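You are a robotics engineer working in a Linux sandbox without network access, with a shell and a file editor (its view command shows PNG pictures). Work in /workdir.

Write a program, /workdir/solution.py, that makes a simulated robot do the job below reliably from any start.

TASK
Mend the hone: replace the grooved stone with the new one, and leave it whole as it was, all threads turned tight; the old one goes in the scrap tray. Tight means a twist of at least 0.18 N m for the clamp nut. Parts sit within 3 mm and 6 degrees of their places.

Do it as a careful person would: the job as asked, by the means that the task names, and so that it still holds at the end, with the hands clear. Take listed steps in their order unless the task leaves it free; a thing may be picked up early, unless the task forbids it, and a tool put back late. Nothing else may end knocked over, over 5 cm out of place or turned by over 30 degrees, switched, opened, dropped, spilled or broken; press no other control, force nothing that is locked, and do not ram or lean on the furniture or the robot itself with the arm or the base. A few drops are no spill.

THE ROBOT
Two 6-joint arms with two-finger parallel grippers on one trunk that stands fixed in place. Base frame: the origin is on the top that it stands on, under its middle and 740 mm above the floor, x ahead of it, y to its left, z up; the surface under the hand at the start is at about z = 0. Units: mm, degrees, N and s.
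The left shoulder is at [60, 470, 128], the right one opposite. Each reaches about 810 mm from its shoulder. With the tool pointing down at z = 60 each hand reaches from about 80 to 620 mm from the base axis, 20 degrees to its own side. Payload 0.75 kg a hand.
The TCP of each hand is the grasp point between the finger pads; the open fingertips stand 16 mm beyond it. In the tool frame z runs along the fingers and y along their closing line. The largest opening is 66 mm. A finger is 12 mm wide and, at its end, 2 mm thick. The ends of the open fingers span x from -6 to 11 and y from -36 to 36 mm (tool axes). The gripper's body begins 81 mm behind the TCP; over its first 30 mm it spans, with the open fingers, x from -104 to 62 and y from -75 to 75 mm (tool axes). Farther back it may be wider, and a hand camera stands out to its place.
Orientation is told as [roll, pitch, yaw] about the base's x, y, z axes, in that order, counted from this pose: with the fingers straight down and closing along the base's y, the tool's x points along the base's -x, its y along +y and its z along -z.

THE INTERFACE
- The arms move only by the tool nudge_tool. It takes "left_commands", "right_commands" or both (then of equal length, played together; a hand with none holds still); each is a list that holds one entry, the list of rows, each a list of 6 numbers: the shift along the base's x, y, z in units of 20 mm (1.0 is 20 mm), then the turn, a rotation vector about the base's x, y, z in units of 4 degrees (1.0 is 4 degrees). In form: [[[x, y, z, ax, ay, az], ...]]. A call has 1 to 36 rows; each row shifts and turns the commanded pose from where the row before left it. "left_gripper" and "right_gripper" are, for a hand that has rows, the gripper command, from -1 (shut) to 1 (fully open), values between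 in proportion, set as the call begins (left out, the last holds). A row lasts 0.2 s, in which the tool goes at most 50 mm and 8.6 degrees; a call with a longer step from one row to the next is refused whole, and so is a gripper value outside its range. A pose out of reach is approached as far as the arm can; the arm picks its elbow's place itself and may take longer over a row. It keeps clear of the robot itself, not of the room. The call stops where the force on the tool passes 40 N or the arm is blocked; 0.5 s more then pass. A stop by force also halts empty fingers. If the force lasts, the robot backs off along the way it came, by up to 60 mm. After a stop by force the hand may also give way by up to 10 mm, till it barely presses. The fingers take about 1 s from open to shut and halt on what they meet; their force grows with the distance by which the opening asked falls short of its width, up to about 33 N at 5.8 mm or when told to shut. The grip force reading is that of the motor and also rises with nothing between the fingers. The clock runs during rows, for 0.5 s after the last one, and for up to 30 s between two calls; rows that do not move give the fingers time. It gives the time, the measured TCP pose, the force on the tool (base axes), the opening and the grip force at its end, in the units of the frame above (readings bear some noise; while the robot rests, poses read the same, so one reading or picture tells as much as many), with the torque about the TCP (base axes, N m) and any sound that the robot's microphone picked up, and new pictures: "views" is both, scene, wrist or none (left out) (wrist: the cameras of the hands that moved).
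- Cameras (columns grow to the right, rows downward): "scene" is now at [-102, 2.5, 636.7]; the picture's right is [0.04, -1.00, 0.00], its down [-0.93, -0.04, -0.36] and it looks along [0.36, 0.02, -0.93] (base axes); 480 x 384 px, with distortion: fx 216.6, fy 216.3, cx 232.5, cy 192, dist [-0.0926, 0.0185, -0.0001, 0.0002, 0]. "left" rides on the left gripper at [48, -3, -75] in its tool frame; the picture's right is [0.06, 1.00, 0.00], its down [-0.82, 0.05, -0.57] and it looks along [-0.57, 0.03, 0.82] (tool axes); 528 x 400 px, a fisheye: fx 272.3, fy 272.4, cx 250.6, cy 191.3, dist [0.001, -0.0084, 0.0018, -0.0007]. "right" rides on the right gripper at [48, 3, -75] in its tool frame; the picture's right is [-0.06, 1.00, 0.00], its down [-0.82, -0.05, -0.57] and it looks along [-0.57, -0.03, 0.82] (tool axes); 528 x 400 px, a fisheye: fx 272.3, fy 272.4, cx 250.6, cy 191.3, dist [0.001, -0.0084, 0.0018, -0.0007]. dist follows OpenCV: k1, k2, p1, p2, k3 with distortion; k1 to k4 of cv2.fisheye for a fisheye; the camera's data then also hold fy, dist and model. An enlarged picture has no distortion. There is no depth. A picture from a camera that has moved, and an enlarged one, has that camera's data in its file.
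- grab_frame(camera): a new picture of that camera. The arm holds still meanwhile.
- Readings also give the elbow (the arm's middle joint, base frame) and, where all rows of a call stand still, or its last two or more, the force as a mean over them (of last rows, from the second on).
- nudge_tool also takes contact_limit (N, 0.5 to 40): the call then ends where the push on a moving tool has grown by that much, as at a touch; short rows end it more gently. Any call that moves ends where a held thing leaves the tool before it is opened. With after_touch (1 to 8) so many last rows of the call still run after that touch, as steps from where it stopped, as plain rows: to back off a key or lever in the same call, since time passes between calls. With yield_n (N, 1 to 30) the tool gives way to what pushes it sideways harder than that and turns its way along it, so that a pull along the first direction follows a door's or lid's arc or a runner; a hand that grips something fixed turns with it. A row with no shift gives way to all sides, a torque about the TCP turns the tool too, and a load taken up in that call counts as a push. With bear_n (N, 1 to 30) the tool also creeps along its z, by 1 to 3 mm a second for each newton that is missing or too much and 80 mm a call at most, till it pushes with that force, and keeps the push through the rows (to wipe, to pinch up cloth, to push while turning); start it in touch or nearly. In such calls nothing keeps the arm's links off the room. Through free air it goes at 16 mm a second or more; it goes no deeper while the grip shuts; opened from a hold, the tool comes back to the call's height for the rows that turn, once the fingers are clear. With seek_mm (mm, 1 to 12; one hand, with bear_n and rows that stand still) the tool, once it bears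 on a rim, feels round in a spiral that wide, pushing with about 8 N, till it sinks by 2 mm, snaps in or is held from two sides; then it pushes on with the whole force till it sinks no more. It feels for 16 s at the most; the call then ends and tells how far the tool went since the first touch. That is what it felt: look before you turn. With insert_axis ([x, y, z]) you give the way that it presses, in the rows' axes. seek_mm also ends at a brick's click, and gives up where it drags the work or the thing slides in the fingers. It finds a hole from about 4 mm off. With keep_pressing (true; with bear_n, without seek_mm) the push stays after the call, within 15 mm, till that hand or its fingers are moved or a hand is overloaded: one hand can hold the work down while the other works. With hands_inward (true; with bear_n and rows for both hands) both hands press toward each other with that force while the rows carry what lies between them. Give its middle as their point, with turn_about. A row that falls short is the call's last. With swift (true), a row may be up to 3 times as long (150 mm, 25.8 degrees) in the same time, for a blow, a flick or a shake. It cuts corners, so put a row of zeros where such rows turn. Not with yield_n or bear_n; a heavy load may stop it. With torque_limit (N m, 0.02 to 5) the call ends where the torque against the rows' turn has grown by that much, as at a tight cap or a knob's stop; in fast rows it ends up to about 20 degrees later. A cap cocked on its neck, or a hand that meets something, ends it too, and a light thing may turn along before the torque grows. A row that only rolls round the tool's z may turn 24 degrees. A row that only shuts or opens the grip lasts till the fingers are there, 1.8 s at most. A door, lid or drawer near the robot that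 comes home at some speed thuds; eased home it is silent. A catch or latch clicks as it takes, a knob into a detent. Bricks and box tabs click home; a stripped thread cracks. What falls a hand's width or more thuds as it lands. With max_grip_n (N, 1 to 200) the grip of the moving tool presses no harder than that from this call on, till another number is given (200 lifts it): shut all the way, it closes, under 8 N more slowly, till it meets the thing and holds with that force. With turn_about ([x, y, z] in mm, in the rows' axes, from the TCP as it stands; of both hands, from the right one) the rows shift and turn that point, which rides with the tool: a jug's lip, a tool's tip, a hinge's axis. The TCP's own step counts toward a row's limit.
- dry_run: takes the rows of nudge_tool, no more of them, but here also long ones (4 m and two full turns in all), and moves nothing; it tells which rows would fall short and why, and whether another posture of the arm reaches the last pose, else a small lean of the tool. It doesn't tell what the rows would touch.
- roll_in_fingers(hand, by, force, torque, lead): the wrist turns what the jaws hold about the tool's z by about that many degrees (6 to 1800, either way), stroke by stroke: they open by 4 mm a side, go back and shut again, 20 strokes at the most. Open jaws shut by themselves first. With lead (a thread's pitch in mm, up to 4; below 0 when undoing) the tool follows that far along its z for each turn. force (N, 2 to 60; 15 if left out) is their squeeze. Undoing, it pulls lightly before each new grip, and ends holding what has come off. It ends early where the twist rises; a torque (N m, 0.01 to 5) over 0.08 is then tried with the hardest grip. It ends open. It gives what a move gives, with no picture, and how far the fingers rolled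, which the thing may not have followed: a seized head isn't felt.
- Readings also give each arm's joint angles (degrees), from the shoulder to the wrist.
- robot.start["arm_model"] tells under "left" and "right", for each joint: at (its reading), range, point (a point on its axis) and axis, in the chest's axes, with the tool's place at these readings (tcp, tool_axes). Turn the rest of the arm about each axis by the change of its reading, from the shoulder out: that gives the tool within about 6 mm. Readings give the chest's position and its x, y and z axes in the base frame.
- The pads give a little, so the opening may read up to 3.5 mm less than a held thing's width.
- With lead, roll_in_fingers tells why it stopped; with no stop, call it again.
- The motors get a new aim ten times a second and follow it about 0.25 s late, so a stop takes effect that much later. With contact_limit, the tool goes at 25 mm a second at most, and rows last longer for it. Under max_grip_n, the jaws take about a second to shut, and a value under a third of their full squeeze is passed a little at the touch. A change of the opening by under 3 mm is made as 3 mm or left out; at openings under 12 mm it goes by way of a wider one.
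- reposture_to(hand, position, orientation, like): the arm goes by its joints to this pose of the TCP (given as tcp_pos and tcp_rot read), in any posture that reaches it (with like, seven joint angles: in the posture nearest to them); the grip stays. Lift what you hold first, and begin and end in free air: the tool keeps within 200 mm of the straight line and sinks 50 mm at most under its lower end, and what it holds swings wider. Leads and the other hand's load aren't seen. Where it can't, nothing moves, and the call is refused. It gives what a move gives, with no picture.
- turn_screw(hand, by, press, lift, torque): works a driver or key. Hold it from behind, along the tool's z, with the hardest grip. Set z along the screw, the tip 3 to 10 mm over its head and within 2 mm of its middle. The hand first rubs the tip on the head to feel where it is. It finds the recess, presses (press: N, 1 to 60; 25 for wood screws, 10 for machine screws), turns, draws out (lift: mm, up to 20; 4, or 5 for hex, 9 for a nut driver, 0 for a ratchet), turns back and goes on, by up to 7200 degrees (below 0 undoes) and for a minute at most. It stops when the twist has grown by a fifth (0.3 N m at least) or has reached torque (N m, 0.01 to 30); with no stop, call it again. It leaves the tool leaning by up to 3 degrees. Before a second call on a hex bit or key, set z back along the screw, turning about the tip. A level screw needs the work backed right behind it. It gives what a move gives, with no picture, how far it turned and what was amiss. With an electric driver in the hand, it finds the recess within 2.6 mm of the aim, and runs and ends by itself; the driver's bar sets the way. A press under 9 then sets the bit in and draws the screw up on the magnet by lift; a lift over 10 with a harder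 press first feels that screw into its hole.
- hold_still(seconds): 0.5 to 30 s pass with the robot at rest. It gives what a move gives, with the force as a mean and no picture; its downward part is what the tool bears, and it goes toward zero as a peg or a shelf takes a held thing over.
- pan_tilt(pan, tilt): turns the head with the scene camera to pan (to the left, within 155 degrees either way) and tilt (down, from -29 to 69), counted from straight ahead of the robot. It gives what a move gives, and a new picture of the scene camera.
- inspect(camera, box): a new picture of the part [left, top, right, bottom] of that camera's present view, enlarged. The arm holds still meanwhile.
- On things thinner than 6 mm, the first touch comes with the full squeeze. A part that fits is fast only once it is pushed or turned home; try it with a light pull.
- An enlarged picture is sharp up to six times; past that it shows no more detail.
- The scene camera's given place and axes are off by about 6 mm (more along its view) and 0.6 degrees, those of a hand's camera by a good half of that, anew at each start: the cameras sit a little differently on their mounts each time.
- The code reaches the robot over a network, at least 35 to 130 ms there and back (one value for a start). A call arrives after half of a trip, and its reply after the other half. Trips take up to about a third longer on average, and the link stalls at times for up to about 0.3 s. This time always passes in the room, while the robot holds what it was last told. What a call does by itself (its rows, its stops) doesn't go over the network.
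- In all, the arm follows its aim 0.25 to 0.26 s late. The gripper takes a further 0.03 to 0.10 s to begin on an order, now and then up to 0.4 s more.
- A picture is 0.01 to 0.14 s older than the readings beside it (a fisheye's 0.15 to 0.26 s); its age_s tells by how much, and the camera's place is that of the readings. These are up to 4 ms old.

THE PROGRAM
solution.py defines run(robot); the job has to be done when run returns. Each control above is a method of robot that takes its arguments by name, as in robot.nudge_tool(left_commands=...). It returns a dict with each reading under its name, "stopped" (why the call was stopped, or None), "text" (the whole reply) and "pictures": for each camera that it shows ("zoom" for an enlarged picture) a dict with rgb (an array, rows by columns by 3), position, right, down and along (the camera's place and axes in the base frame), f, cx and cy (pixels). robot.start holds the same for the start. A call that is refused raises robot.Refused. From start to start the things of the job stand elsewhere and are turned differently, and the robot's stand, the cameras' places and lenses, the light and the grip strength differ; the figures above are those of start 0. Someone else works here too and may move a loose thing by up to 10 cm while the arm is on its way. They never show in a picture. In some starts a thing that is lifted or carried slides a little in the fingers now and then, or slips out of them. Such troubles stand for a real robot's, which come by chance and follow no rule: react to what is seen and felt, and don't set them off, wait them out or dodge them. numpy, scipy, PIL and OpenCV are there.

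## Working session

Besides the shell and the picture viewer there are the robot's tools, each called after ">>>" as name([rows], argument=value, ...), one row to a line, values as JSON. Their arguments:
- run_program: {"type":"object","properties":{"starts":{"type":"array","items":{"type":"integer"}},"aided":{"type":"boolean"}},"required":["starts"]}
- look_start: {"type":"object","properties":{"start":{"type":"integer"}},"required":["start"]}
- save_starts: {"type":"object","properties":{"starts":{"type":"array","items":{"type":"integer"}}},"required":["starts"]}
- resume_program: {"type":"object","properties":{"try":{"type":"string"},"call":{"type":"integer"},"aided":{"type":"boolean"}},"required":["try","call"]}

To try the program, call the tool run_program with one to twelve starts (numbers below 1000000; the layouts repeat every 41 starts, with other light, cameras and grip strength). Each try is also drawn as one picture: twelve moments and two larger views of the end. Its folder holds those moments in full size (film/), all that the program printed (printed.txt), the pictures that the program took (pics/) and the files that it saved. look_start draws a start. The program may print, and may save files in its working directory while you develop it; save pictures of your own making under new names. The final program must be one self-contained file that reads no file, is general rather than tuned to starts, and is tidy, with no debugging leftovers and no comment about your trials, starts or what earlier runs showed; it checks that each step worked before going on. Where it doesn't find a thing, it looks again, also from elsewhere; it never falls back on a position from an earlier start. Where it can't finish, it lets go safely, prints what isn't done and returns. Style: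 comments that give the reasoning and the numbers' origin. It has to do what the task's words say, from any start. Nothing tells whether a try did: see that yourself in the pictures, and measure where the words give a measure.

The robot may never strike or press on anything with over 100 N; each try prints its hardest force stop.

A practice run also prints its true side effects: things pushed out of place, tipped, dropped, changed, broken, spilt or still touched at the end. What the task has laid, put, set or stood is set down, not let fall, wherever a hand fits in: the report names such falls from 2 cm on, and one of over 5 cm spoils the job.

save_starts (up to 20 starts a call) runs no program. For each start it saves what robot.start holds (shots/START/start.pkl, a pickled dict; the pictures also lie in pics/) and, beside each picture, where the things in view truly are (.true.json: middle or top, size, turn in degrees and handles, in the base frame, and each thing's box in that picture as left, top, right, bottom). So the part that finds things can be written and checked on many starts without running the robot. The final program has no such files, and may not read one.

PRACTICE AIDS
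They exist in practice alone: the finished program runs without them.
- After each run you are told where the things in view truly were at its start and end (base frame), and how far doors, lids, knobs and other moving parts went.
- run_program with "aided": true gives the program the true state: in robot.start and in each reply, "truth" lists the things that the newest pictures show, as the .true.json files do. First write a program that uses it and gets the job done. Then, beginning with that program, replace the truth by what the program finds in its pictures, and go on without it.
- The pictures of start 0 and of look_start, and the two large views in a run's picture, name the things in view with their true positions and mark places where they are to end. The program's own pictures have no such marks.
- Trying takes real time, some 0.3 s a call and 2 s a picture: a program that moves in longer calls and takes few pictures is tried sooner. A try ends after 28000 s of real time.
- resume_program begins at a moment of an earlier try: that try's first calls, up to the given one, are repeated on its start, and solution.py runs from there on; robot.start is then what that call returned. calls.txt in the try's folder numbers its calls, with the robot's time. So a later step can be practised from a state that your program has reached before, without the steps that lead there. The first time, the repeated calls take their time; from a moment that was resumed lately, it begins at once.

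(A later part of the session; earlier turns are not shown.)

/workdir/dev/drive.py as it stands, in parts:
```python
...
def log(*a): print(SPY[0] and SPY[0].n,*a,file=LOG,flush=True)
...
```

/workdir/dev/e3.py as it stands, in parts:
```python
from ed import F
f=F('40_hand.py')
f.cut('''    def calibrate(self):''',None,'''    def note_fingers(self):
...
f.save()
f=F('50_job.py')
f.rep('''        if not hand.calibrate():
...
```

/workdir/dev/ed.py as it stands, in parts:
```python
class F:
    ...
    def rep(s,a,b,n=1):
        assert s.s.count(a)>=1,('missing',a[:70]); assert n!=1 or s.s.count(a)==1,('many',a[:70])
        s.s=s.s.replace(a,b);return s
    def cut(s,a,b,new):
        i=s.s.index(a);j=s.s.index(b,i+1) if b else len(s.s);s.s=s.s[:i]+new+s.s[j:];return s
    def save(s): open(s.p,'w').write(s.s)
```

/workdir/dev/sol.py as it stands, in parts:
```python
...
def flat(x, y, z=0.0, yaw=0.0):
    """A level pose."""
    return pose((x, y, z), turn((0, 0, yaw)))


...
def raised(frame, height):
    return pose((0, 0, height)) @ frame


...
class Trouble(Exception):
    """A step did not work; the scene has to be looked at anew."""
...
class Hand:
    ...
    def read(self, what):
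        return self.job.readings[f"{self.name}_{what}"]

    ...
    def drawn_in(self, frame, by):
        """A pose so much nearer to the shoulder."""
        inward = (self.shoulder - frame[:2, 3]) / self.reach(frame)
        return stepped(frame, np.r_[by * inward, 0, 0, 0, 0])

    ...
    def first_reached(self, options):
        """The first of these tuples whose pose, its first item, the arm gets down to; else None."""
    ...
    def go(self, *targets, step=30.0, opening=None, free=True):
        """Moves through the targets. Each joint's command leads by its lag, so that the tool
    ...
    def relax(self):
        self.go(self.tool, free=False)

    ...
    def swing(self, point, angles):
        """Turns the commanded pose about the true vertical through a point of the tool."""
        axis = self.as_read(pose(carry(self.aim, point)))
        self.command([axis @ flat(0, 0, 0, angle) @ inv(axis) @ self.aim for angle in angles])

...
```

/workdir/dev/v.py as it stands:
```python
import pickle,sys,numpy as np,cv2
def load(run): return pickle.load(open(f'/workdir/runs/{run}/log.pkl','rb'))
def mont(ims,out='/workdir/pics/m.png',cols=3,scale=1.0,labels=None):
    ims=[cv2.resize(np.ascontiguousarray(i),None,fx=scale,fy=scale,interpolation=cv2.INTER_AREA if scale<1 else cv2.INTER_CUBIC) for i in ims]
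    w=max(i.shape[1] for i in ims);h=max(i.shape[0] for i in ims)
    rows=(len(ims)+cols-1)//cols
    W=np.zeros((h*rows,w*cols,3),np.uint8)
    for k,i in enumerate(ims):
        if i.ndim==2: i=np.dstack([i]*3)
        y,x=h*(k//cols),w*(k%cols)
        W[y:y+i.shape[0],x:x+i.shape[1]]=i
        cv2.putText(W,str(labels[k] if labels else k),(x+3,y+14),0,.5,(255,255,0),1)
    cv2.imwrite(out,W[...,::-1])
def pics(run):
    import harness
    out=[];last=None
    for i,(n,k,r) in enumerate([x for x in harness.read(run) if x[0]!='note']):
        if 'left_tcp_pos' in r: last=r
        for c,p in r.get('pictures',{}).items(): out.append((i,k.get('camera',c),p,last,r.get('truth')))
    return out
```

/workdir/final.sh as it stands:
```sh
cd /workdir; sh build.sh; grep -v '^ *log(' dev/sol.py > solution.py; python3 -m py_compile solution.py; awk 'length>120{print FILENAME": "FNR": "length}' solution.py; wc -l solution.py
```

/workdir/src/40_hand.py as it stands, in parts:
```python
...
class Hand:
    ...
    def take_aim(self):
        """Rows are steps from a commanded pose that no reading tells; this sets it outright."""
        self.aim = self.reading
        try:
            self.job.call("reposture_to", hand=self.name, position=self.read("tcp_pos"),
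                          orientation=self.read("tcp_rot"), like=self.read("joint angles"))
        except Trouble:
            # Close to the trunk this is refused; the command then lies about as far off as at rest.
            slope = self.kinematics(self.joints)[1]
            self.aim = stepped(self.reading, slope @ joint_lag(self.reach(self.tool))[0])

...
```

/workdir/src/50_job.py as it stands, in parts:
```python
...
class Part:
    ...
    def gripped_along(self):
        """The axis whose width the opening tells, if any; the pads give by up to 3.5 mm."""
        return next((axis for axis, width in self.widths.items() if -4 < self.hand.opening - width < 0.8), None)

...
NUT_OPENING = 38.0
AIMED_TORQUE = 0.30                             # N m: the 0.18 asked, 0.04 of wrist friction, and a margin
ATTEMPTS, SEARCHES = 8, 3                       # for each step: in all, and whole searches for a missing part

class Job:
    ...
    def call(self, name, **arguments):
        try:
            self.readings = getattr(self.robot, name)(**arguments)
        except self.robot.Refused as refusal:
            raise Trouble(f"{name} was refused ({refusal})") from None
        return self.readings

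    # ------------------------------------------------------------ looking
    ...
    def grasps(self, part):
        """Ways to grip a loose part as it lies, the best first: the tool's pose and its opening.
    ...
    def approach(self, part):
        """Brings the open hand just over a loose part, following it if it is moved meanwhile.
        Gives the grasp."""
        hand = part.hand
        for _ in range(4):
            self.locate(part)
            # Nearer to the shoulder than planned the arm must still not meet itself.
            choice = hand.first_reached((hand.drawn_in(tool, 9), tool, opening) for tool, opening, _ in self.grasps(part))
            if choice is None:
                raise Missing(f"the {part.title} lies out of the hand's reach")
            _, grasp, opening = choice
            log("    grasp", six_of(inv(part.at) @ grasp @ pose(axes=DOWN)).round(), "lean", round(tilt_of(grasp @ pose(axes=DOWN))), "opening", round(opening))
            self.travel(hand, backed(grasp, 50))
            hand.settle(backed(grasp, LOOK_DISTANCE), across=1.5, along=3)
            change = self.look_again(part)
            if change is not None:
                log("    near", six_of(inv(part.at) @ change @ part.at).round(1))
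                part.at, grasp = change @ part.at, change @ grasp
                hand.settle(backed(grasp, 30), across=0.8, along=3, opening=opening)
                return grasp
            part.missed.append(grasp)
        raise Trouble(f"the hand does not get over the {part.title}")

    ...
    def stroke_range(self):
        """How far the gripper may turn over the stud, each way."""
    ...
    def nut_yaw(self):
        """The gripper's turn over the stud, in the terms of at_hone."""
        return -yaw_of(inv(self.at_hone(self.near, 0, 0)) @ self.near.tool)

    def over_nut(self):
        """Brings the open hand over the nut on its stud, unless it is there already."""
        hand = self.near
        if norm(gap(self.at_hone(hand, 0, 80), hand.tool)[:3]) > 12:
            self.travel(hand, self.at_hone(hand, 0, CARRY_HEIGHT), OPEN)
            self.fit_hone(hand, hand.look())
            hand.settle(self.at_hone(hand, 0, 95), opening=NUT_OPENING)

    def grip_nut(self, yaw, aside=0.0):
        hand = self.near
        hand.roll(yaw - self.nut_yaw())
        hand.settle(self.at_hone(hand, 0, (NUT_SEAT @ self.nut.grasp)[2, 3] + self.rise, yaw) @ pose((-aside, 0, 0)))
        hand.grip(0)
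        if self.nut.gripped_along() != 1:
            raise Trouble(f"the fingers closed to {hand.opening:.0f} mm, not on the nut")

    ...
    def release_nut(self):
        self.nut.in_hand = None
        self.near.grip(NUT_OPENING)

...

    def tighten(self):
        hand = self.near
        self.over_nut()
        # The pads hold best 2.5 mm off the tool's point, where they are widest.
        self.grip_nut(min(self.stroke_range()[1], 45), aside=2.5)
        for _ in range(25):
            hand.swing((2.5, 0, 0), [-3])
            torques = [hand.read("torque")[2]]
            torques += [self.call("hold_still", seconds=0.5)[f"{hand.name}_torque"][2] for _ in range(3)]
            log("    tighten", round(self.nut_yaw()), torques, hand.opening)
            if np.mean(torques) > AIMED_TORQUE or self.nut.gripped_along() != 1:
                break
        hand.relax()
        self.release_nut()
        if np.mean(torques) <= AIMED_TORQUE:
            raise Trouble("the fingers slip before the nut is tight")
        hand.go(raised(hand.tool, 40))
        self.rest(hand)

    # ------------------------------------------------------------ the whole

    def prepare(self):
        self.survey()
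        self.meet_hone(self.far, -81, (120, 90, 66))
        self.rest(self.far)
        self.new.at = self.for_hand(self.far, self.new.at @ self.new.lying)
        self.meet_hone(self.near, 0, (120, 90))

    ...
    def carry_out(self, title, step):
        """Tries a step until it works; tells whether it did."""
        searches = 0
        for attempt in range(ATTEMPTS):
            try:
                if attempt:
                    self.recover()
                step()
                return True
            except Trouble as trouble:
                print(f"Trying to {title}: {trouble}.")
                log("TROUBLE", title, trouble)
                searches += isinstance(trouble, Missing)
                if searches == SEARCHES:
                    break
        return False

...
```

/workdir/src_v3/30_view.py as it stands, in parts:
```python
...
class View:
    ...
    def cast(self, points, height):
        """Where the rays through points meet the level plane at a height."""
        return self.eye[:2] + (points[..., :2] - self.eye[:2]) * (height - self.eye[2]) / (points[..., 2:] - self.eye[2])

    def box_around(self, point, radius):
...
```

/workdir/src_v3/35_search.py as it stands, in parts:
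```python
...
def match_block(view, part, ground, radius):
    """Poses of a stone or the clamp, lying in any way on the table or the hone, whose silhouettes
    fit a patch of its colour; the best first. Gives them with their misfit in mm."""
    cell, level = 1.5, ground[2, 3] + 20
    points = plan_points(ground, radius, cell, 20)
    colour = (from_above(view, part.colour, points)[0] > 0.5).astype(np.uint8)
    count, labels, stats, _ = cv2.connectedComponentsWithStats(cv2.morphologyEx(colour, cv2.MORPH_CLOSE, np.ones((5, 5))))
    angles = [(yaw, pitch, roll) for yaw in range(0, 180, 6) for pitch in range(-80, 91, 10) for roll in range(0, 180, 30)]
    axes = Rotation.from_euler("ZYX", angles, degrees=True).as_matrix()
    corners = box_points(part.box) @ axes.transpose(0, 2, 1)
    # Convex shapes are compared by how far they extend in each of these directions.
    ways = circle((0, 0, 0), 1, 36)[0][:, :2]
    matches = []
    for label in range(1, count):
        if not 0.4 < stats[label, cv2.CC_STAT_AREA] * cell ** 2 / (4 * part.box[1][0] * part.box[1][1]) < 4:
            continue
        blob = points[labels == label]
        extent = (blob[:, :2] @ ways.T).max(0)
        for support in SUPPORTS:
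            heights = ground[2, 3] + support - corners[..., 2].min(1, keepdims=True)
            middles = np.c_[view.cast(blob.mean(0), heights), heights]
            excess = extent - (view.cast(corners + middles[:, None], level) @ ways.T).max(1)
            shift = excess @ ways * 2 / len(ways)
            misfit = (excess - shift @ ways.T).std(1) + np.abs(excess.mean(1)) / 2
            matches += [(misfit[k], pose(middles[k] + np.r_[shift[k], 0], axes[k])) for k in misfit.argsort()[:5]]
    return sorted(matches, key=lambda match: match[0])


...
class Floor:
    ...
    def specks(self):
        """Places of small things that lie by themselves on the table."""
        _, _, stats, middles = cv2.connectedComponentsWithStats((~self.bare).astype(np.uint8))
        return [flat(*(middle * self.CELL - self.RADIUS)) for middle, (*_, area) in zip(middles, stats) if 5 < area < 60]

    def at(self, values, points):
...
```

```bash
cd /workdir/dev; grep -il "crack" ../runs/04[67]*/calls.txt | head -3; cat > e4.py <<'E'
from ed import F
f=F('50_job.py')
f.rep('''AIMED_TORQUE = 0.30                             # N m: the 0.18 asked, 0.04 of wrist friction, and a margin
''','''LEAST_TORQUE = 0.29                             # N m as read: the 0.18 asked, 0.04 of wrist friction, and a margin
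AIMED_TORQUE = 0.33                             # about the most that the pads hold on the knurl
''')
f.cut('''    def tighten(self):''','''    # ------------------------------------------------------------ the whole''','''    def tighten(self):
        """Turns on in small steps, reading the twist at rest, until it is ample or the pads slip."""
        hand, peak = self.near, 0.0
        self.over_nut()
        # The pads hold best 2.5 mm off the tool's point, where they are widest.
        self.grip_nut(min(self.stroke_range()[1], 45), aside=2.5)
        for _ in range(25):
            hand.swing((2.5, 0, 0), [-3])
            torques = [hand.read("torque")[2]]
            torques += [self.call("hold_still", seconds=0.5)[f"{hand.name}_torque"][2] for _ in range(3)]
            log("    tighten", round(self.nut_yaw()), torques, hand.opening)
            if self.nut.gripped_along() != 1:
                break
            peak = max(peak, np.mean(torques))
            if peak > AIMED_TORQUE or peak > LEAST_TORQUE and np.mean(torques) < peak - 0.05:
                break
        hand.relax()
        self.release_nut()
        if peak <= LEAST_TORQUE:
            raise Trouble("the fingers slip before the nut is tight")
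        print(f"The nut bore a twist of {peak:.2f} N m, as read.")
        hand.go(raised(hand.tool, 40))

''')
f.rep('''            choice = hand.first_reached((hand.drawn_in(tool, 9), tool, opening) for tool, opening, _ in self.grasps(part))
''','''            choice = hand.first_reached((hand.drawn_in(tool, 9), tool, opening)
                                        for tool, opening, _ in self.grasps(part))
''')
f.save()
F('30_view.py').rep('''        return self.eye[:2] + (points[..., :2] - self.eye[:2]) * (height - self.eye[2]) / (points[..., 2:] - self.eye[2])
''','''        rays = points - self.eye
        return self.eye[:2] + rays[..., :2] * (height - self.eye[2]) / rays[..., 2:]
''').save()
f=F('35_search.py')
f.rep('''    count, labels, stats, _ = cv2.connectedComponentsWithStats(cv2.morphologyEx(colour, cv2.MORPH_CLOSE, np.ones((5, 5))))
    angles = [(yaw, pitch, roll) for yaw in range(0, 180, 6) for pitch in range(-80, 91, 10) for roll in range(0, 180, 30)]
''','''    colour = cv2.morphologyEx(colour, cv2.MORPH_CLOSE, np.ones((5, 5)))
    count, labels, stats, _ = cv2.connectedComponentsWithStats(colour)
    angles = [(yaw, pitch, roll) for yaw in range(0, 180, 6)
              for pitch in range(-80, 91, 10) for roll in range(0, 180, 30)]
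''')
f.rep('''        return [flat(*(middle * self.CELL - self.RADIUS)) for middle, (*_, area) in zip(middles, stats) if 5 < area < 60]
''','''        areas = stats[:, cv2.CC_STAT_AREA]
        return [flat(*(middle * self.CELL - self.RADIUS)) for middle in middles[(areas > 5) & (areas < 60)]]
''')
f.save()
E
python3 e4.py; cat > unused.py <<'E'
import ast,re
s=open('/workdir/solution.py').read();t=ast.parse(s)
names=set()
for n in ast.walk(t):
    if isinstance(n,(ast.FunctionDef,ast.ClassDef)): names.add(n.name)
    if isinstance(n,ast.Attribute) and isinstance(n.ctx,ast.Store): names.add(n.attr)
for n in t.body:
    if isinstance(n,ast.Assign): names|={x.id for tt in n.targets for x in ast.walk(tt) if isinstance(x,ast.Name)}
print('once:',[n for n in names if len(re.findall(r'\b'+n+r'\b',s))<2])
for f in ast.walk(t):
    if isinstance(f,ast.FunctionDef):
        st={x.id for x in ast.walk(f) if isinstance(x,ast.Name) and isinstance(x.ctx,ast.Store)}|{a.arg for a in f.args.args}
        ld={x.id for x in ast.walk(f) if isinstance(x,ast.Name) and isinstance(x.ctx,ast.Load)}
        if st-ld-{'_','self'}: print(f.name,st-ld-{'_','self'})
import builtins
known=set(dir(builtins))|{x.id for x in ast.walk(t) if isinstance(x,ast.Name) and isinstance(x.ctx,ast.Store)}|names|{a.arg for a in ast.walk(t) if isinstance(a,ast.arg)}|{'np','cv2','Rotation','refusal','trouble'}
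print('unknown:',{x.id for x in ast.walk(t) if isinstance(x,ast.Name)}-known)
print({m:len(re.findall('"(not )?'+m+'"',s)) for m in 'table solid grey face pale steel red orange brown bright black'.split()})
E
sh ../final.sh; python3 unused.py; grep -n "log\b" ../solution.py | head
```

```text
1825 solution.py
once: []
unknown: set()
{'table': 6, 'solid': 5, 'grey': 2, 'face': 4, 'pale': 2, 'steel': 3, 'red': 4, 'orange': 3, 'brown': 4, 'bright': 3, 'black': 3}
259:        r, g, b = np.moveaxis(np.log(cv2.GaussianBlur(self.image, (0, 0), 0.8) + 8), 2, 0)
575:    plan = sample(cv2.GaussianBlur(np.log(view.image + 8), (0, 0), blur), pixels)
```

```bash
cd /workdir/dev; cat > e5.py <<'E'
from ed import F
f=F('50_job.py')
f.rep('''        try:
            self.readings = getattr(self.robot, name)(**arguments)
        except self.robot.Refused as refusal:
            raise Trouble(f"{name} was refused ({refusal})") from None
''','''        self.readings = getattr(self.robot, name)(**arguments)
''')
f.rep("except Trouble as trouble:","except (Trouble, self.robot.Refused) as trouble:")
f.save()
f=F('40_hand.py')
f.rep("        except Trouble:\n","        except self.robot.Refused:\n")
f.save()
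E
python3 e5.py; sh ../final.sh; python3 unused.py; grep -n "except" ../solution.py; cp ../solution.py ../sol_A.py
```

```text
1822 solution.py
once: []
unknown: set()
{'table': 6, 'solid': 5, 'grey': 2, 'face': 4, 'pale': 2, 'steel': 3, 'red': 4, 'orange': 3, 'brown': 4, 'bright': 3, 'black': 3}
832:        except self.robot.Refused:
1800:            except (Trouble, self.robot.Refused) as trouble:
```

>>> run_program(starts=[212,213,214,215,216,217,218,219,220,221,222,223])

```text
start 212: the program ran to its end; ended at 667 s after 414 calls; force stops 0; side effects: none; picture: runs/048_start212/film.png
truly, at the start (base frame, mm): new stone middle [205.0, 342.0, 13.0], turned 82.0 degrees; stone clamp middle [145.0, -1.0, 45.0], turned -90.0 degrees; clamp nut middle [145.0, -9.0, 59.0], turned -90.0 degrees; grooved stone middle [145.0, 75.0, 25.0], turned -90.0 degrees; tray top [108.0, -214.0, 4.0], turned -120.0 degrees; honing leaflet middle [382.0, 42.0, 133.0], turned -79.0 degrees; scrap tray middle [108.0, -214.0, 13.0], turned -120.0 degrees
truly, at the end (base frame, mm): new stone middle [146.0, 74.0, 25.0], turned 90.0 degrees; stone clamp middle [146.0, -1.0, 45.0], turned -90.0 degrees; clamp nut middle [145.0, -9.0, 59.0], turned 141.0 degrees; grooved stone middle [111.0, -211.0, 17.0], turned -122.0 degrees; tray top [108.0, -213.0, 4.0], turned -120.0 degrees; middling rawhide disc middle [205.0, -650.0, 7.0], turned -90.0 degrees; scrap tray middle [108.0, -213.0, 13.0], turned -120.0 degrees; wide brass plate middle [115.0, -650.0, 4.0], turned -90.0 degrees; steel spacer middle [25.0, -650.0, 4.0], turned -90.0 degrees; smallest rawhide disc middle [115.0, -740.0, 7.0], turned -90.0 degrees; honing leaflet middle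 [382.0, 42.0, 133.0], turned -79.0 degrees
Trying to lay the new stone in: the left arm was stopped (stopped in row 7 (left hand): the held thing left the tool; the commanded pose is now the measured one).
The nut bore a twist of 0.35 N m, as read.
The hone is mended.

start 213: the program ran to its end; ended at 703 s after 434 calls; force stops 0; side effects: none; picture: runs/048_start213/film.png
truly, at the start (base frame, mm): new stone middle [10.0, 279.0, 13.0], turned 66.0 degrees; stone clamp middle [95.0, -51.0, 45.0], turned -90.0 degrees; clamp nut middle [95.0, -59.0, 59.0], turned -90.0 degrees; grooved stone middle [95.0, 25.0, 25.0], turned -90.0 degrees; tray top [171.0, -273.0, 4.0], turned -72.0 degrees; honing leaflet middle [341.0, 73.0, 133.0], turned -97.0 degrees; scrap tray middle [171.0, -273.0, 13.0], turned -72.0 degrees
truly, at the end (base frame, mm): new stone middle [95.0, 25.0, 25.0], turned 89.0 degrees; stone clamp middle [26.0, -245.0, 7.0], turned -94.0 degrees; clamp nut middle [25.0, -169.0, 7.0], turned 86.0 degrees; grooved stone middle [182.0, -269.0, 17.0], turned -76.0 degrees; tray top [171.0, -273.0, 4.0], turned -72.0 degrees; scrap tray middle [171.0, -273.0, 13.0], turned -72.0 degrees; middling rawhide disc middle [155.0, -700.0, 7.0], turned -90.0 degrees; honing leaflet middle [341.0, 73.0, 133.0], turned -97.0 degrees; wide brass plate middle [65.0, -700.0, 4.0], turned -90.0 degrees
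Trying to scrap the grooved stone: the right arm was stopped (stopped in row 10 (right hand): the held thing left the tool; the commanded pose is now the measured one).
Trying to lay the new stone in: the left arm was stopped (stopped in row 9 (left hand): the held thing left the tool; the commanded pose is now the measured one).
Trying to lay the new stone in: the new stone stops 19 mm short of its seat.
Trying to lay the new stone in: the new stone stops 14 mm short of its seat.
Trying to lay the new stone in: the fingers do not get down beside the new stone.
Trying to lay the new stone in: the fingers do not get down beside the new stone.
Trying to lay the new stone in: the fingers do not get down beside the new stone.
Trying to lay the new stone in: the fingers do not get down beside the new stone.
Trying to lay the new stone in: the fingers do not get down beside the new stone.
Not done: lay the new stone in; put the clamp on; screw the nut on; tighten the nut; see that the grooved stone is still in the tray.

start 214: the program ran to its end; ended at 651 s after 424 calls; force stops 0; side effects: none; picture: runs/048_start214/film.png
truly, at the start (base frame, mm): new stone middle [120.0, 276.0, 13.0], turned -9.0 degrees; stone clamp middle [145.0, -1.0, 45.0], turned -90.0 degrees; clamp nut middle [145.0, -9.0, 59.0], turned -90.0 degrees; grooved stone middle [145.0, 75.0, 25.0], turned -90.0 degrees; tray top [147.0, -205.0, 4.0], turned -74.0 degrees; honing leaflet middle [414.0, 191.0, 133.0], turned -88.0 degrees; scrap tray middle [147.0, -205.0, 13.0], turned -74.0 degrees
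truly, at the end (base frame, mm): new stone middle [146.0, 74.0, 25.0], turned -90.0 degrees; stone clamp middle [145.0, -1.0, 45.0], turned -90.0 degrees; clamp nut middle [145.0, -9.0, 59.0], turned 108.0 degrees; grooved stone middle [145.0, -199.0, 17.0], turned -73.0 degrees; tray top [147.0, -205.0, 4.0], turned -74.0 degrees; middling rawhide disc middle [205.0, -650.0, 7.0], turned -90.0 degrees; honing leaflet middle [414.0, 191.0, 133.0], turned -88.0 degrees; scrap tray middle [147.0, -205.0, 13.0], turned -74.0 degrees; wide brass plate middle [115.0, -650.0, 4.0], turned -90.0 degrees; steel spacer middle [25.0, -650.0, 4.0], turned -90.0 degrees; smallest rawhide disc middle [115.0, -740.0, 7.0], turned -90.0 degrees
The nut bore a twist of 0.37 N m, as read.
The hone is mended.

start 215: the program ran to its end; ended at 700 s after 475 calls; force stops 0; side effects: none; picture: runs/048_start215/film.png
truly, at the start (base frame, mm): new stone middle [112.0, 291.0, 13.0], turned 114.0 degrees; stone clamp middle [95.0, -1.0, 45.0], turned -90.0 degrees; clamp nut middle [95.0, -9.0, 59.0], turned -90.0 degrees; grooved stone middle [95.0, 75.0, 25.0], turned -90.0 degrees; tray top [6.0, -175.0, 4.0], turned -64.0 degrees; middling rawhide disc middle [155.0, -650.0, 7.0], turned -90.0 degrees; honing leaflet middle [381.0, 36.0, 133.0], turned -84.0 degrees; wide brass plate middle [65.0, -650.0, 4.0], turned -90.0 degrees
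truly, at the end (base frame, mm): new stone middle [95.0, 74.0, 25.0], turned 90.0 degrees; stone clamp middle [96.0, -1.0, 45.0], turned -90.0 degrees; clamp nut middle [95.0, -9.0, 59.0], turned 29.0 degrees; grooved stone middle [7.0, -179.0, 17.0], turned -64.0 degrees; tray top [6.0, -175.0, 4.0], turned -64.0 degrees; middling rawhide disc middle [155.0, -650.0, 7.0], turned -90.0 degrees; wide brass plate middle [65.0, -650.0, 4.0], turned -90.0 degrees; steel spacer middle [-25.0, -650.0, 4.0], turned -90.0 degrees; scrap tray middle [6.0, -175.0, 13.0], turned -64.0 degrees; smallest rawhide disc middle [65.0, -740.0, 7.0], turned -90.0 degrees
The nut bore a twist of 0.36 N m, as read.
The hone is mended.

start 216: the program ran to its end; ended at 670 s after 445 calls; force stops 0; side effects: none; picture: runs/048_start216/film.png
truly, at the start (base frame, mm): new stone middle [97.0, 260.0, 13.0], turned -29.0 degrees; stone clamp middle [145.0, -1.0, 45.0], turned -90.0 degrees; clamp nut middle [145.0, -9.0, 59.0], turned -90.0 degrees; grooved stone middle [145.0, 75.0, 25.0], turned -90.0 degrees; tray top [159.0, -209.0, 4.0], turned -103.0 degrees; honing leaflet middle [413.0, 146.0, 133.0], turned -86.0 degrees; scrap tray middle [159.0, -209.0, 13.0], turned -103.0 degrees
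truly, at the end (base frame, mm): new stone middle [146.0, 75.0, 25.0], turned -90.0 degrees; stone clamp middle [145.0, 0.0, 45.0], turned -90.0 degrees; clamp nut middle [145.0, -9.0, 59.0], turned -112.0 degrees; grooved stone middle [165.0, -206.0, 17.0], turned -98.0 degrees; tray top [159.0, -209.0, 4.0], turned -103.0 degrees; middling rawhide disc middle [205.0, -650.0, 7.0], turned -90.0 degrees; scrap tray middle [159.0, -209.0, 13.0], turned -103.0 degrees; wide brass plate middle [115.0, -650.0, 4.0], turned -90.0 degrees; honing leaflet middle [413.0, 146.0, 133.0], turned -86.0 degrees; steel spacer middle [25.0, -650.0, 4.0], turned -90.0 degrees; smallest rawhide disc middle [115.0, -740.0, 7.0], turned -90.0 degrees
The nut bore a twist of 0.35 N m, as read.
The hone is mended.

start 217: the program ran to its end; ended at 813 s after 557 calls; force stops 0; side effects: none; picture: runs/048_start217/film.png
truly, at the start (base frame, mm): new stone middle [103.0, 281.0, 13.0], turned -22.0 degrees; stone clamp middle [95.0, -1.0, 45.0], turned -90.0 degrees; clamp nut middle [95.0, -9.0, 59.0], turned -90.0 degrees; grooved stone middle [95.0, 75.0, 25.0], turned -90.0 degrees; tray top [16.0, -213.0, 4.0], turned -120.0 degrees; honing leaflet middle [371.0, 125.0, 133.0], turned -76.0 degrees; middling rawhide disc middle [155.0, -650.0, 7.0], turned -90.0 degrees; wide brass plate middle [65.0, -650.0, 4.0], turned -90.0 degrees
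truly, at the end (base frame, mm): new stone middle [96.0, 74.0, 25.0], turned -90.0 degrees; stone clamp middle [95.0, 0.0, 45.0], turned -90.0 degrees; clamp nut middle [95.0, -9.0, 59.0], turned -66.0 degrees; grooved stone middle [19.0, -215.0, 17.0], turned -117.0 degrees; tray top [16.0, -213.0, 4.0], turned -120.0 degrees; middling rawhide disc middle [155.0, -650.0, 7.0], turned -90.0 degrees; honing leaflet middle [371.0, 125.0, 133.0], turned -76.0 degrees; wide brass plate middle [65.0, -650.0, 4.0], turned -90.0 degrees; scrap tray middle [16.0, -213.0, 13.0], turned -120.0 degrees; steel spacer middle [-25.0, -650.0, 4.0], turned -90.0 degrees; smallest rawhide disc middle [65.0, -740.0, 7.0], turned -90.0 degrees
Trying to lay the new stone in: the left arm was stopped (stopped in row 12 (left hand): the held thing left the tool; the commanded pose is now the measured one).
Trying to screw the nut on: the right arm was stopped (stopped in row 13 (right hand): the held thing left the tool; the commanded pose is now the measured one).
Trying to screw the nut on: the right arm was stopped (stopped in row 22 (right hand): the held thing left the tool; the commanded pose is now the measured one).
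The nut bore a twist of 0.36 N m, as read.
The hone is mended.

start 218: the program ran to its end; ended at 698 s after 424 calls; force stops 0; side effects: none; picture: runs/048_start218/film.png
truly, at the start (base frame, mm): new stone middle [154.0, 276.0, 13.0], turned 17.0 degrees; stone clamp middle [145.0, -1.0, 45.0], turned -90.0 degrees; clamp nut middle [145.0, -9.0, 59.0], turned -90.0 degrees; grooved stone middle [145.0, 75.0, 25.0], turned -90.0 degrees; tray top [172.0, -233.0, 4.0], turned -120.0 degrees; honing leaflet middle [437.0, 106.0, 133.0], turned -81.0 degrees; scrap tray middle [172.0, -233.0, 13.0], turned -120.0 degrees
truly, at the end (base frame, mm): new stone middle [145.0, 75.0, 25.0], turned 90.0 degrees; stone clamp middle [145.0, 0.0, 45.0], turned -90.0 degrees; clamp nut middle [145.0, -9.0, 59.0], turned 127.0 degrees; grooved stone middle [172.0, -240.0, 17.0], turned -115.0 degrees; tray top [172.0, -233.0, 4.0], turned -120.0 degrees; middling rawhide disc middle [205.0, -650.0, 7.0], turned -90.0 degrees; scrap tray middle [172.0, -233.0, 13.0], turned -120.0 degrees; wide brass plate middle [115.0, -650.0, 4.0], turned -90.0 degrees; steel spacer middle [25.0, -650.0, 4.0], turned -90.0 degrees; honing leaflet middle [437.0, 106.0, 133.0], turned -81.0 degrees; smallest rawhide disc middle [115.0, -740.0, 7.0], turned -90.0 degrees
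The nut bore a twist of 0.33 N m, as read.
The hone is mended.

start 219: the program ran to its end; ended at 759 s after 458 calls; force stops 0; side effects: none; picture: runs/048_start219/film.png
truly, at the start (base frame, mm): new stone middle [181.0, 287.0, 13.0], turned -98.0 degrees; stone clamp middle [95.0, -1.0, 45.0], turned -90.0 degrees; clamp nut middle [95.0, -9.0, 59.0], turned -90.0 degrees; grooved stone middle [95.0, 75.0, 25.0], turned -90.0 degrees; tray top [176.0, -197.0, 4.0], turned -81.0 degrees; honing leaflet middle [341.0, 145.0, 133.0], turned -86.0 degrees; scrap tray middle [176.0, -197.0, 13.0], turned -81.0 degrees
truly, at the end (base frame, mm): new stone middle [96.0, 76.0, 25.0], turned -90.0 degrees; stone clamp middle [95.0, -2.0, 45.0], turned -91.0 degrees; clamp nut middle [95.0, -9.0, 59.0], turned 21.0 degrees; grooved stone middle [176.0, -198.0, 17.0], turned -84.0 degrees; tray top [176.0, -197.0, 4.0], turned -81.0 degrees; honing leaflet middle [341.0, 145.0, 133.0], turned -86.0 degrees; middling rawhide disc middle [155.0, -650.0, 7.0], turned -90.0 degrees; scrap tray middle [176.0, -197.0, 13.0], turned -81.0 degrees; wide brass plate middle [65.0, -650.0, 4.0], turned -90.0 degrees; steel spacer middle [-25.0, -650.0, 4.0], turned -90.0 degrees; smallest rawhide disc middle [65.0, -740.0, 7.0], turned -90.0 degrees
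The nut bore a twist of 0.37 N m, as read.
The hone is mended.

start 220: the program ran to its end; ended at 642 s after 381 calls; force stops 0; side effects: none; picture: runs/048_start220/film.png
truly, at the start (base frame, mm): new stone middle [249.0, 267.0, 13.0], turned 88.0 degrees; stone clamp middle [145.0, -1.0, 45.0], turned -90.0 degrees; clamp nut middle [145.0, -9.0, 59.0], turned -90.0 degrees; grooved stone middle [145.0, 75.0, 25.0], turned -90.0 degrees; tray top [40.0, -200.0, 4.0], turned -112.0 degrees; honing leaflet middle [428.0, 40.0, 133.0], turned -90.0 degrees; scrap tray middle [40.0, -200.0, 13.0], turned -112.0 degrees
truly, at the end (base frame, mm): new stone middle [146.0, 74.0, 25.0], turned 90.0 degrees; stone clamp middle [145.0, -1.0, 45.0], turned -88.0 degrees; clamp nut middle [145.0, -9.0, 59.0], turned 139.0 degrees; grooved stone middle [47.0, -202.0, 17.0], turned -114.0 degrees; tray top [40.0, -200.0, 4.0], turned -112.0 degrees; middling rawhide disc middle [205.0, -650.0, 7.0], turned -90.0 degrees; wide brass plate middle [115.0, -650.0, 4.0], turned -90.0 degrees; steel spacer middle [25.0, -650.0, 4.0], turned -90.0 degrees; scrap tray middle [40.0, -200.0, 13.0], turned -112.0 degrees; smallest rawhide disc middle [115.0, -740.0, 7.0], turned -90.0 degrees
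The nut bore a twist of 0.37 N m, as read.
The hone is mended.

start 221: the program ran to its end; ended at 722 s after 446 calls; force stops 0; side effects: none; picture: runs/048_start221/film.png
truly, at the start (base frame, mm): new stone middle [177.0, 291.0, 13.0], turned 172.0 degrees; stone clamp middle [145.0, -1.0, 45.0], turned -90.0 degrees; clamp nut middle [145.0, -9.0, 59.0], turned -90.0 degrees; grooved stone middle [145.0, 75.0, 25.0], turned -90.0 degrees; tray top [109.0, -252.0, 4.0], turned -56.0 degrees; honing leaflet middle [403.0, 72.0, 133.0], turned -89.0 degrees; scrap tray middle [109.0, -252.0, 13.0], turned -56.0 degrees
truly, at the end (base frame, mm): new stone middle [146.0, 75.0, 25.0], turned 90.0 degrees; stone clamp middle [145.0, 0.0, 45.0], turned -90.0 degrees; clamp nut middle [145.0, -9.0, 59.0], turned 39.0 degrees; grooved stone middle [107.0, -250.0, 17.0], turned -45.0 degrees; tray top [109.0, -252.0, 4.0], turned -56.0 degrees; middling rawhide disc middle [205.0, -650.0, 7.0], turned -90.0 degrees; scrap tray middle [109.0, -252.0, 13.0], turned -56.0 degrees; wide brass plate middle [115.0, -650.0, 4.0], turned -90.0 degrees; steel spacer middle [25.0, -650.0, 4.0], turned -90.0 degrees; smallest rawhide disc middle [115.0, -740.0, 7.0], turned -90.0 degrees; honing leaflet middle [403.0, 72.0, 133.0], turned -89.0 degrees
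Trying to take the nut off: the right arm was stopped (stopped in row 7 (right hand): the held thing left the tool; the commanded pose is now the measured one).
Trying to take the nut off: the right arm was stopped (stopped in row 6 (right hand): the held thing left the tool; the commanded pose is now the measured one).
The nut bore a twist of 0.36 N m, as read.
The hone is mended.

start 222: the program ran to its end; ended at 622 s after 374 calls; force stops 0; side effects: none; picture: runs/048_start222/film.png
truly, at the start (base frame, mm): new stone middle [49.0, 219.0, 13.0], turned 178.0 degrees; stone clamp middle [145.0, -1.0, 45.0], turned -90.0 degrees; clamp nut middle [145.0, -9.0, 59.0], turned -90.0 degrees; grooved stone middle [145.0, 75.0, 25.0], turned -90.0 degrees; tray top [152.0, -186.0, 4.0], turned -87.0 degrees; honing leaflet middle [414.0, 14.0, 133.0], turned -105.0 degrees; scrap tray middle [152.0, -186.0, 13.0], turned -87.0 degrees
truly, at the end (base frame, mm): new stone middle [145.0, 75.0, 25.0], turned -90.0 degrees; stone clamp middle [145.0, -1.0, 45.0], turned -90.0 degrees; clamp nut middle [145.0, -9.0, 59.0], turned 140.0 degrees; grooved stone middle [151.0, -180.0, 17.0], turned -90.0 degrees; tray top [153.0, -186.0, 4.0], turned -87.0 degrees; middling rawhide disc middle [205.0, -650.0, 7.0], turned -90.0 degrees; wide brass plate middle [115.0, -650.0, 4.0], turned -90.0 degrees; scrap tray middle [153.0, -186.0, 13.0], turned -87.0 degrees; steel spacer middle [25.0, -650.0, 4.0], turned -90.0 degrees; smallest rawhide disc middle [115.0, -740.0, 7.0], turned -90.0 degrees
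The nut bore a twist of 0.35 N m, as read.
The hone is mended.

start 223: the program ran to its end; ended at 605 s after 367 calls; force stops 0; side effects: none; picture: runs/048_start223/film.png
truly, at the start (base frame, mm): new stone middle [172.0, 282.0, 13.0], turned 60.0 degrees; stone clamp middle [145.0, -1.0, 45.0], turned -90.0 degrees; clamp nut middle [145.0, -9.0, 59.0], turned -90.0 degrees; grooved stone middle [145.0, 75.0, 25.0], turned -90.0 degrees; tray top [231.0, -240.0, 4.0], turned -72.0 degrees; honing leaflet middle [453.0, 113.0, 133.0], turned -91.0 degrees; scrap tray middle [231.0, -240.0, 13.0], turned -72.0 degrees
truly, at the end (base frame, mm): new stone middle [146.0, 74.0, 25.0], turned 90.0 degrees; stone clamp middle [145.0, 0.0, 45.0], turned -90.0 degrees; clamp nut middle [145.0, -9.0, 59.0], turned 138.0 degrees; grooved stone middle [237.0, -236.0, 17.0], turned -75.0 degrees; tray top [231.0, -240.0, 4.0], turned -72.0 degrees; scrap tray middle [231.0, -240.0, 13.0], turned -72.0 degrees; middling rawhide disc middle [205.0, -650.0, 7.0], turned -90.0 degrees; wide brass plate middle [115.0, -650.0, 4.0], turned -90.0 degrees; steel spacer middle [25.0, -650.0, 4.0], turned -90.0 degrees; honing leaflet middle [453.0, 113.0, 133.0], turned -91.0 degrees; smallest rawhide disc middle [115.0, -740.0, 7.0], turned -90.0 degrees
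The nut bore a twist of 0.35 N m, as read.
The hone is mended.
```

```bash
cd /workdir/runs/048_start213; ls; sed -n 1,3p calls.txt | cut -c1-250; grep -n "bear_n\|left the tool" calls.txt | cut -c1-260; ls pics | grep png | tr '\n' ' '
```

```text
calls.txt
film
film.png
pics
printed.txt
solution.py
1 2.0 s nudge_tool
2 5.6 s nudge_tool
3 6.3 s reposture_to
000_left.png 000_right.png 000_scene.png 005_left.png 010_right.png 011_scene.png 014_left.png 015_left.png 017_left.png 019_left.png 022_left.png 027_right.png 028_right.png 030_right.png 032_right.png 045_zoom.png 052_zoom.png 062_zoom.png 073_zoom.png 082_zoom.png 089_zoom.png 095_zoom.png 108_zoom.png 120_zoom.png 127_zoom.png 137_zoom.png 150_zoom.png 159_zoom.png 161_zoom.png 164_zoom.png 165_scene.png 168_zoom.png 183_right.png 192_zoom.png 193_scene.png 196_zoom.png 211_right.png 226_scene.png 228_right.png 232_right.png 247_right.png 248_scene.png 250_scene.png 252_right.png 274_scene.png 277_left.png 281_left.png 296_left.png 305_left.png 307_left.png 312_left.png 325_left.png 334_left.png 338_left.png 344_scene.png 347_left.png 359_left.png 364_left.png 376_left.png 385_left.png 396_left.png 406_left.png 420_left.png 438_left.png 452_left.png 465_left.png 
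```

View /workdir/runs/048_start213/film.png

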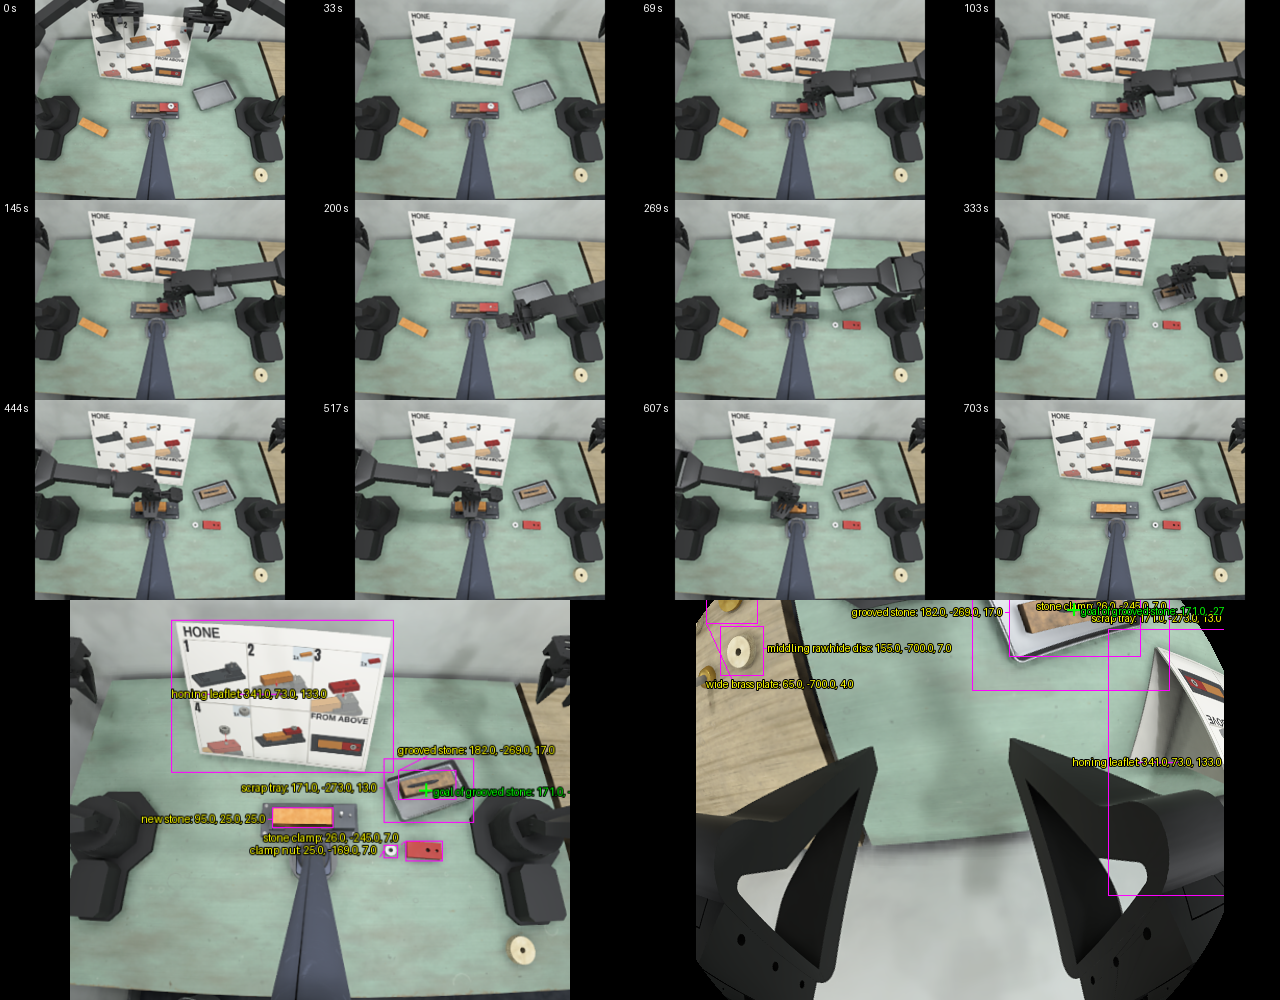

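```bash
cd /workdir/dev; cat > m2.py <<'E'
import sys,cv2,json,numpy as np
from v import mont
run=sys.argv[1];names=sys.argv[2:]
ims=[cv2.imread(f'/workdir/runs/{run}/pics/{n}.png')[...,::-1] for n in names]
for n in names:
    j=json.load(open(f'/workdir/runs/{run}/pics/{n}.json'));print(n,np.round(j['position']),np.round(j['along'],2))
mont([cv2.resize(i,(528,400)) for i in ims],cols=4,scale=0.8,labels=names)
E
python3 m2.py 048_start213 277_left 281_left 296_left 305_left 307_left 312_left 325_left 334_left 338_left 347_left 359_left 364_left 376_left 385_left 396_left 406_left; sed -n 255,375p ../runs/048_start213/calls.txt | awk '{printf "%s:%s:%s ",$1,$2,substr($4,1,4)}'
```

```text
277_left [ 23. 333. 186.] [-0.18 -0.59 -0.78]
281_left [ 19. 314. 125.] [-0.2  -0.58 -0.79]
296_left [ 17. 313. 173.] [-0.21 -0.57 -0.8 ]
305_left [112. 218. 186.] [-0.1 -0.6 -0.8]
307_left [124. 288. 185.] [-0.17 -0.57 -0.8 ]
312_left [112. 263. 130.] [-0.18 -0.58 -0.8 ]
325_left [111. 261. 173.] [-0.19 -0.56 -0.81]
334_left [ 83.  65. 138.] [ 0.04 -0.62 -0.79]
338_left [ 83.  66. 126.] [ 0.04 -0.62 -0.79]
347_left [ 20. 230. 129.] [-0.09 -0.61 -0.79]
359_left [ 29. 258. 184.] [-0.09 -0.61 -0.78]
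364_left [ 24. 232. 125.] [-0.09 -0.61 -0.78]
376_left [ 22. 228. 170.] [-0.08 -0.6  -0.8 ]
385_left [ 84.  64. 137.] [ 0.04 -0.62 -0.79]
396_left [ 83.  61. 121.] [ 0.04 -0.61 -0.79]
406_left [ 83.  70. 172.] [ 0.04 -0.62 -0.79]
255:388.5:nudg 256:389.4:nudg 257:393.4:nudg 258:393.4:grab 259:395.8:nudg 260:396.6:repo 261:397.3:repo 262:398.7:nudg 263:400.0:nudg 264:401.5:nudg 265:404.1:nudg 266:404.1:grab 267:407.0:nudg 268:407.0:grab 269:407.8:dry_ 270:410.3:nudg 271:412.3:nudg 272:413.6:nudg 273:413.7:grab 274:415.1:nudg 275:416.4:nudg 276:418.0:nudg 277:419.5:nudg 278:421.1:nudg 279:422.6:nudg 280:424.0:nudg 281:425.5:nudg 282:427.1:nudg 283:428.6:nudg 284:432.5:nudg 285:432.6:grab 286:436.6:nudg 287:438.1:nudg 288:439.7:nudg 289:441.1:nudg 290:442.5:nudg 291:443.8:nudg 292:445.2:nudg 293:445.2:grab 294:446.4:nudg 295:447.2:nudg 296:459.7:nudg 297:459.8:grab 298:461.2:nudg 299:462.6:nudg 300:464.1:nudg 301:464.2:grab 302:464.3:dry_ 303:468.9:nudg 304:468.9:grab 305:470.9:nudg 306:472.3:nudg 307:474.1:nudg 308:475.4:nudg 309:476.8:nudg 310:478.3:nudg 311:479.9:nudg 312:481.2:nudg 313:482.2:nudg 314:484.3:nudg 315:486.9:nudg 316:486.9:grab 317:487.6:dry_ 318:490.0:nudg 319:491.9:nudg 320:492.0:grab 321:493.4:nudg 322:494.7:nudg 323:496.3:nudg 324:498.0:nudg 325:499.3:nudg 326:501.1:nudg 327:502.6:nudg 328:504.0:nudg 329:505.5:nudg 330:507.0:nudg 331:511.2:nudg 332:511.2:grab 333:515.4:nudg 334:517.2:nudg 335:518.5:nudg 336:519.9:nudg 337:521.2:nudg 338:522.7:nudg 339:524.0:nudg 340:524.1:grab 341:525.5:nudg 342:526.8:nudg 343:528.2:nudg 344:529.5:nudg 345:531.5:nudg 346:532.2:nudg 347:533.0:nudg 348:533.8:nudg 349:546.3:nudg 350:546.4:grab 351:547.8:nudg 352:549.2:nudg 353:550.7:nudg 354:552.1:nudg 355:553.0:nudg 356:555.6:nudg 357:557.7:nudg 358:557.8:grab 359:563.4:nudg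 360:564.7:nudg 361:566.1:nudg 362:567.5:nudg 363:568.8:nudg 364:570.2:nudg 365:571.3:nudg 366:572.1:nudg 367:573.5:nudg 368:576.0:nudg 369:583.0:nudg 370:583.0:grab 371:588.4:nudg 372:590.0:nudg 373:591.5:nudg 374:593.1:nudg 375:594.6:nudg 
```

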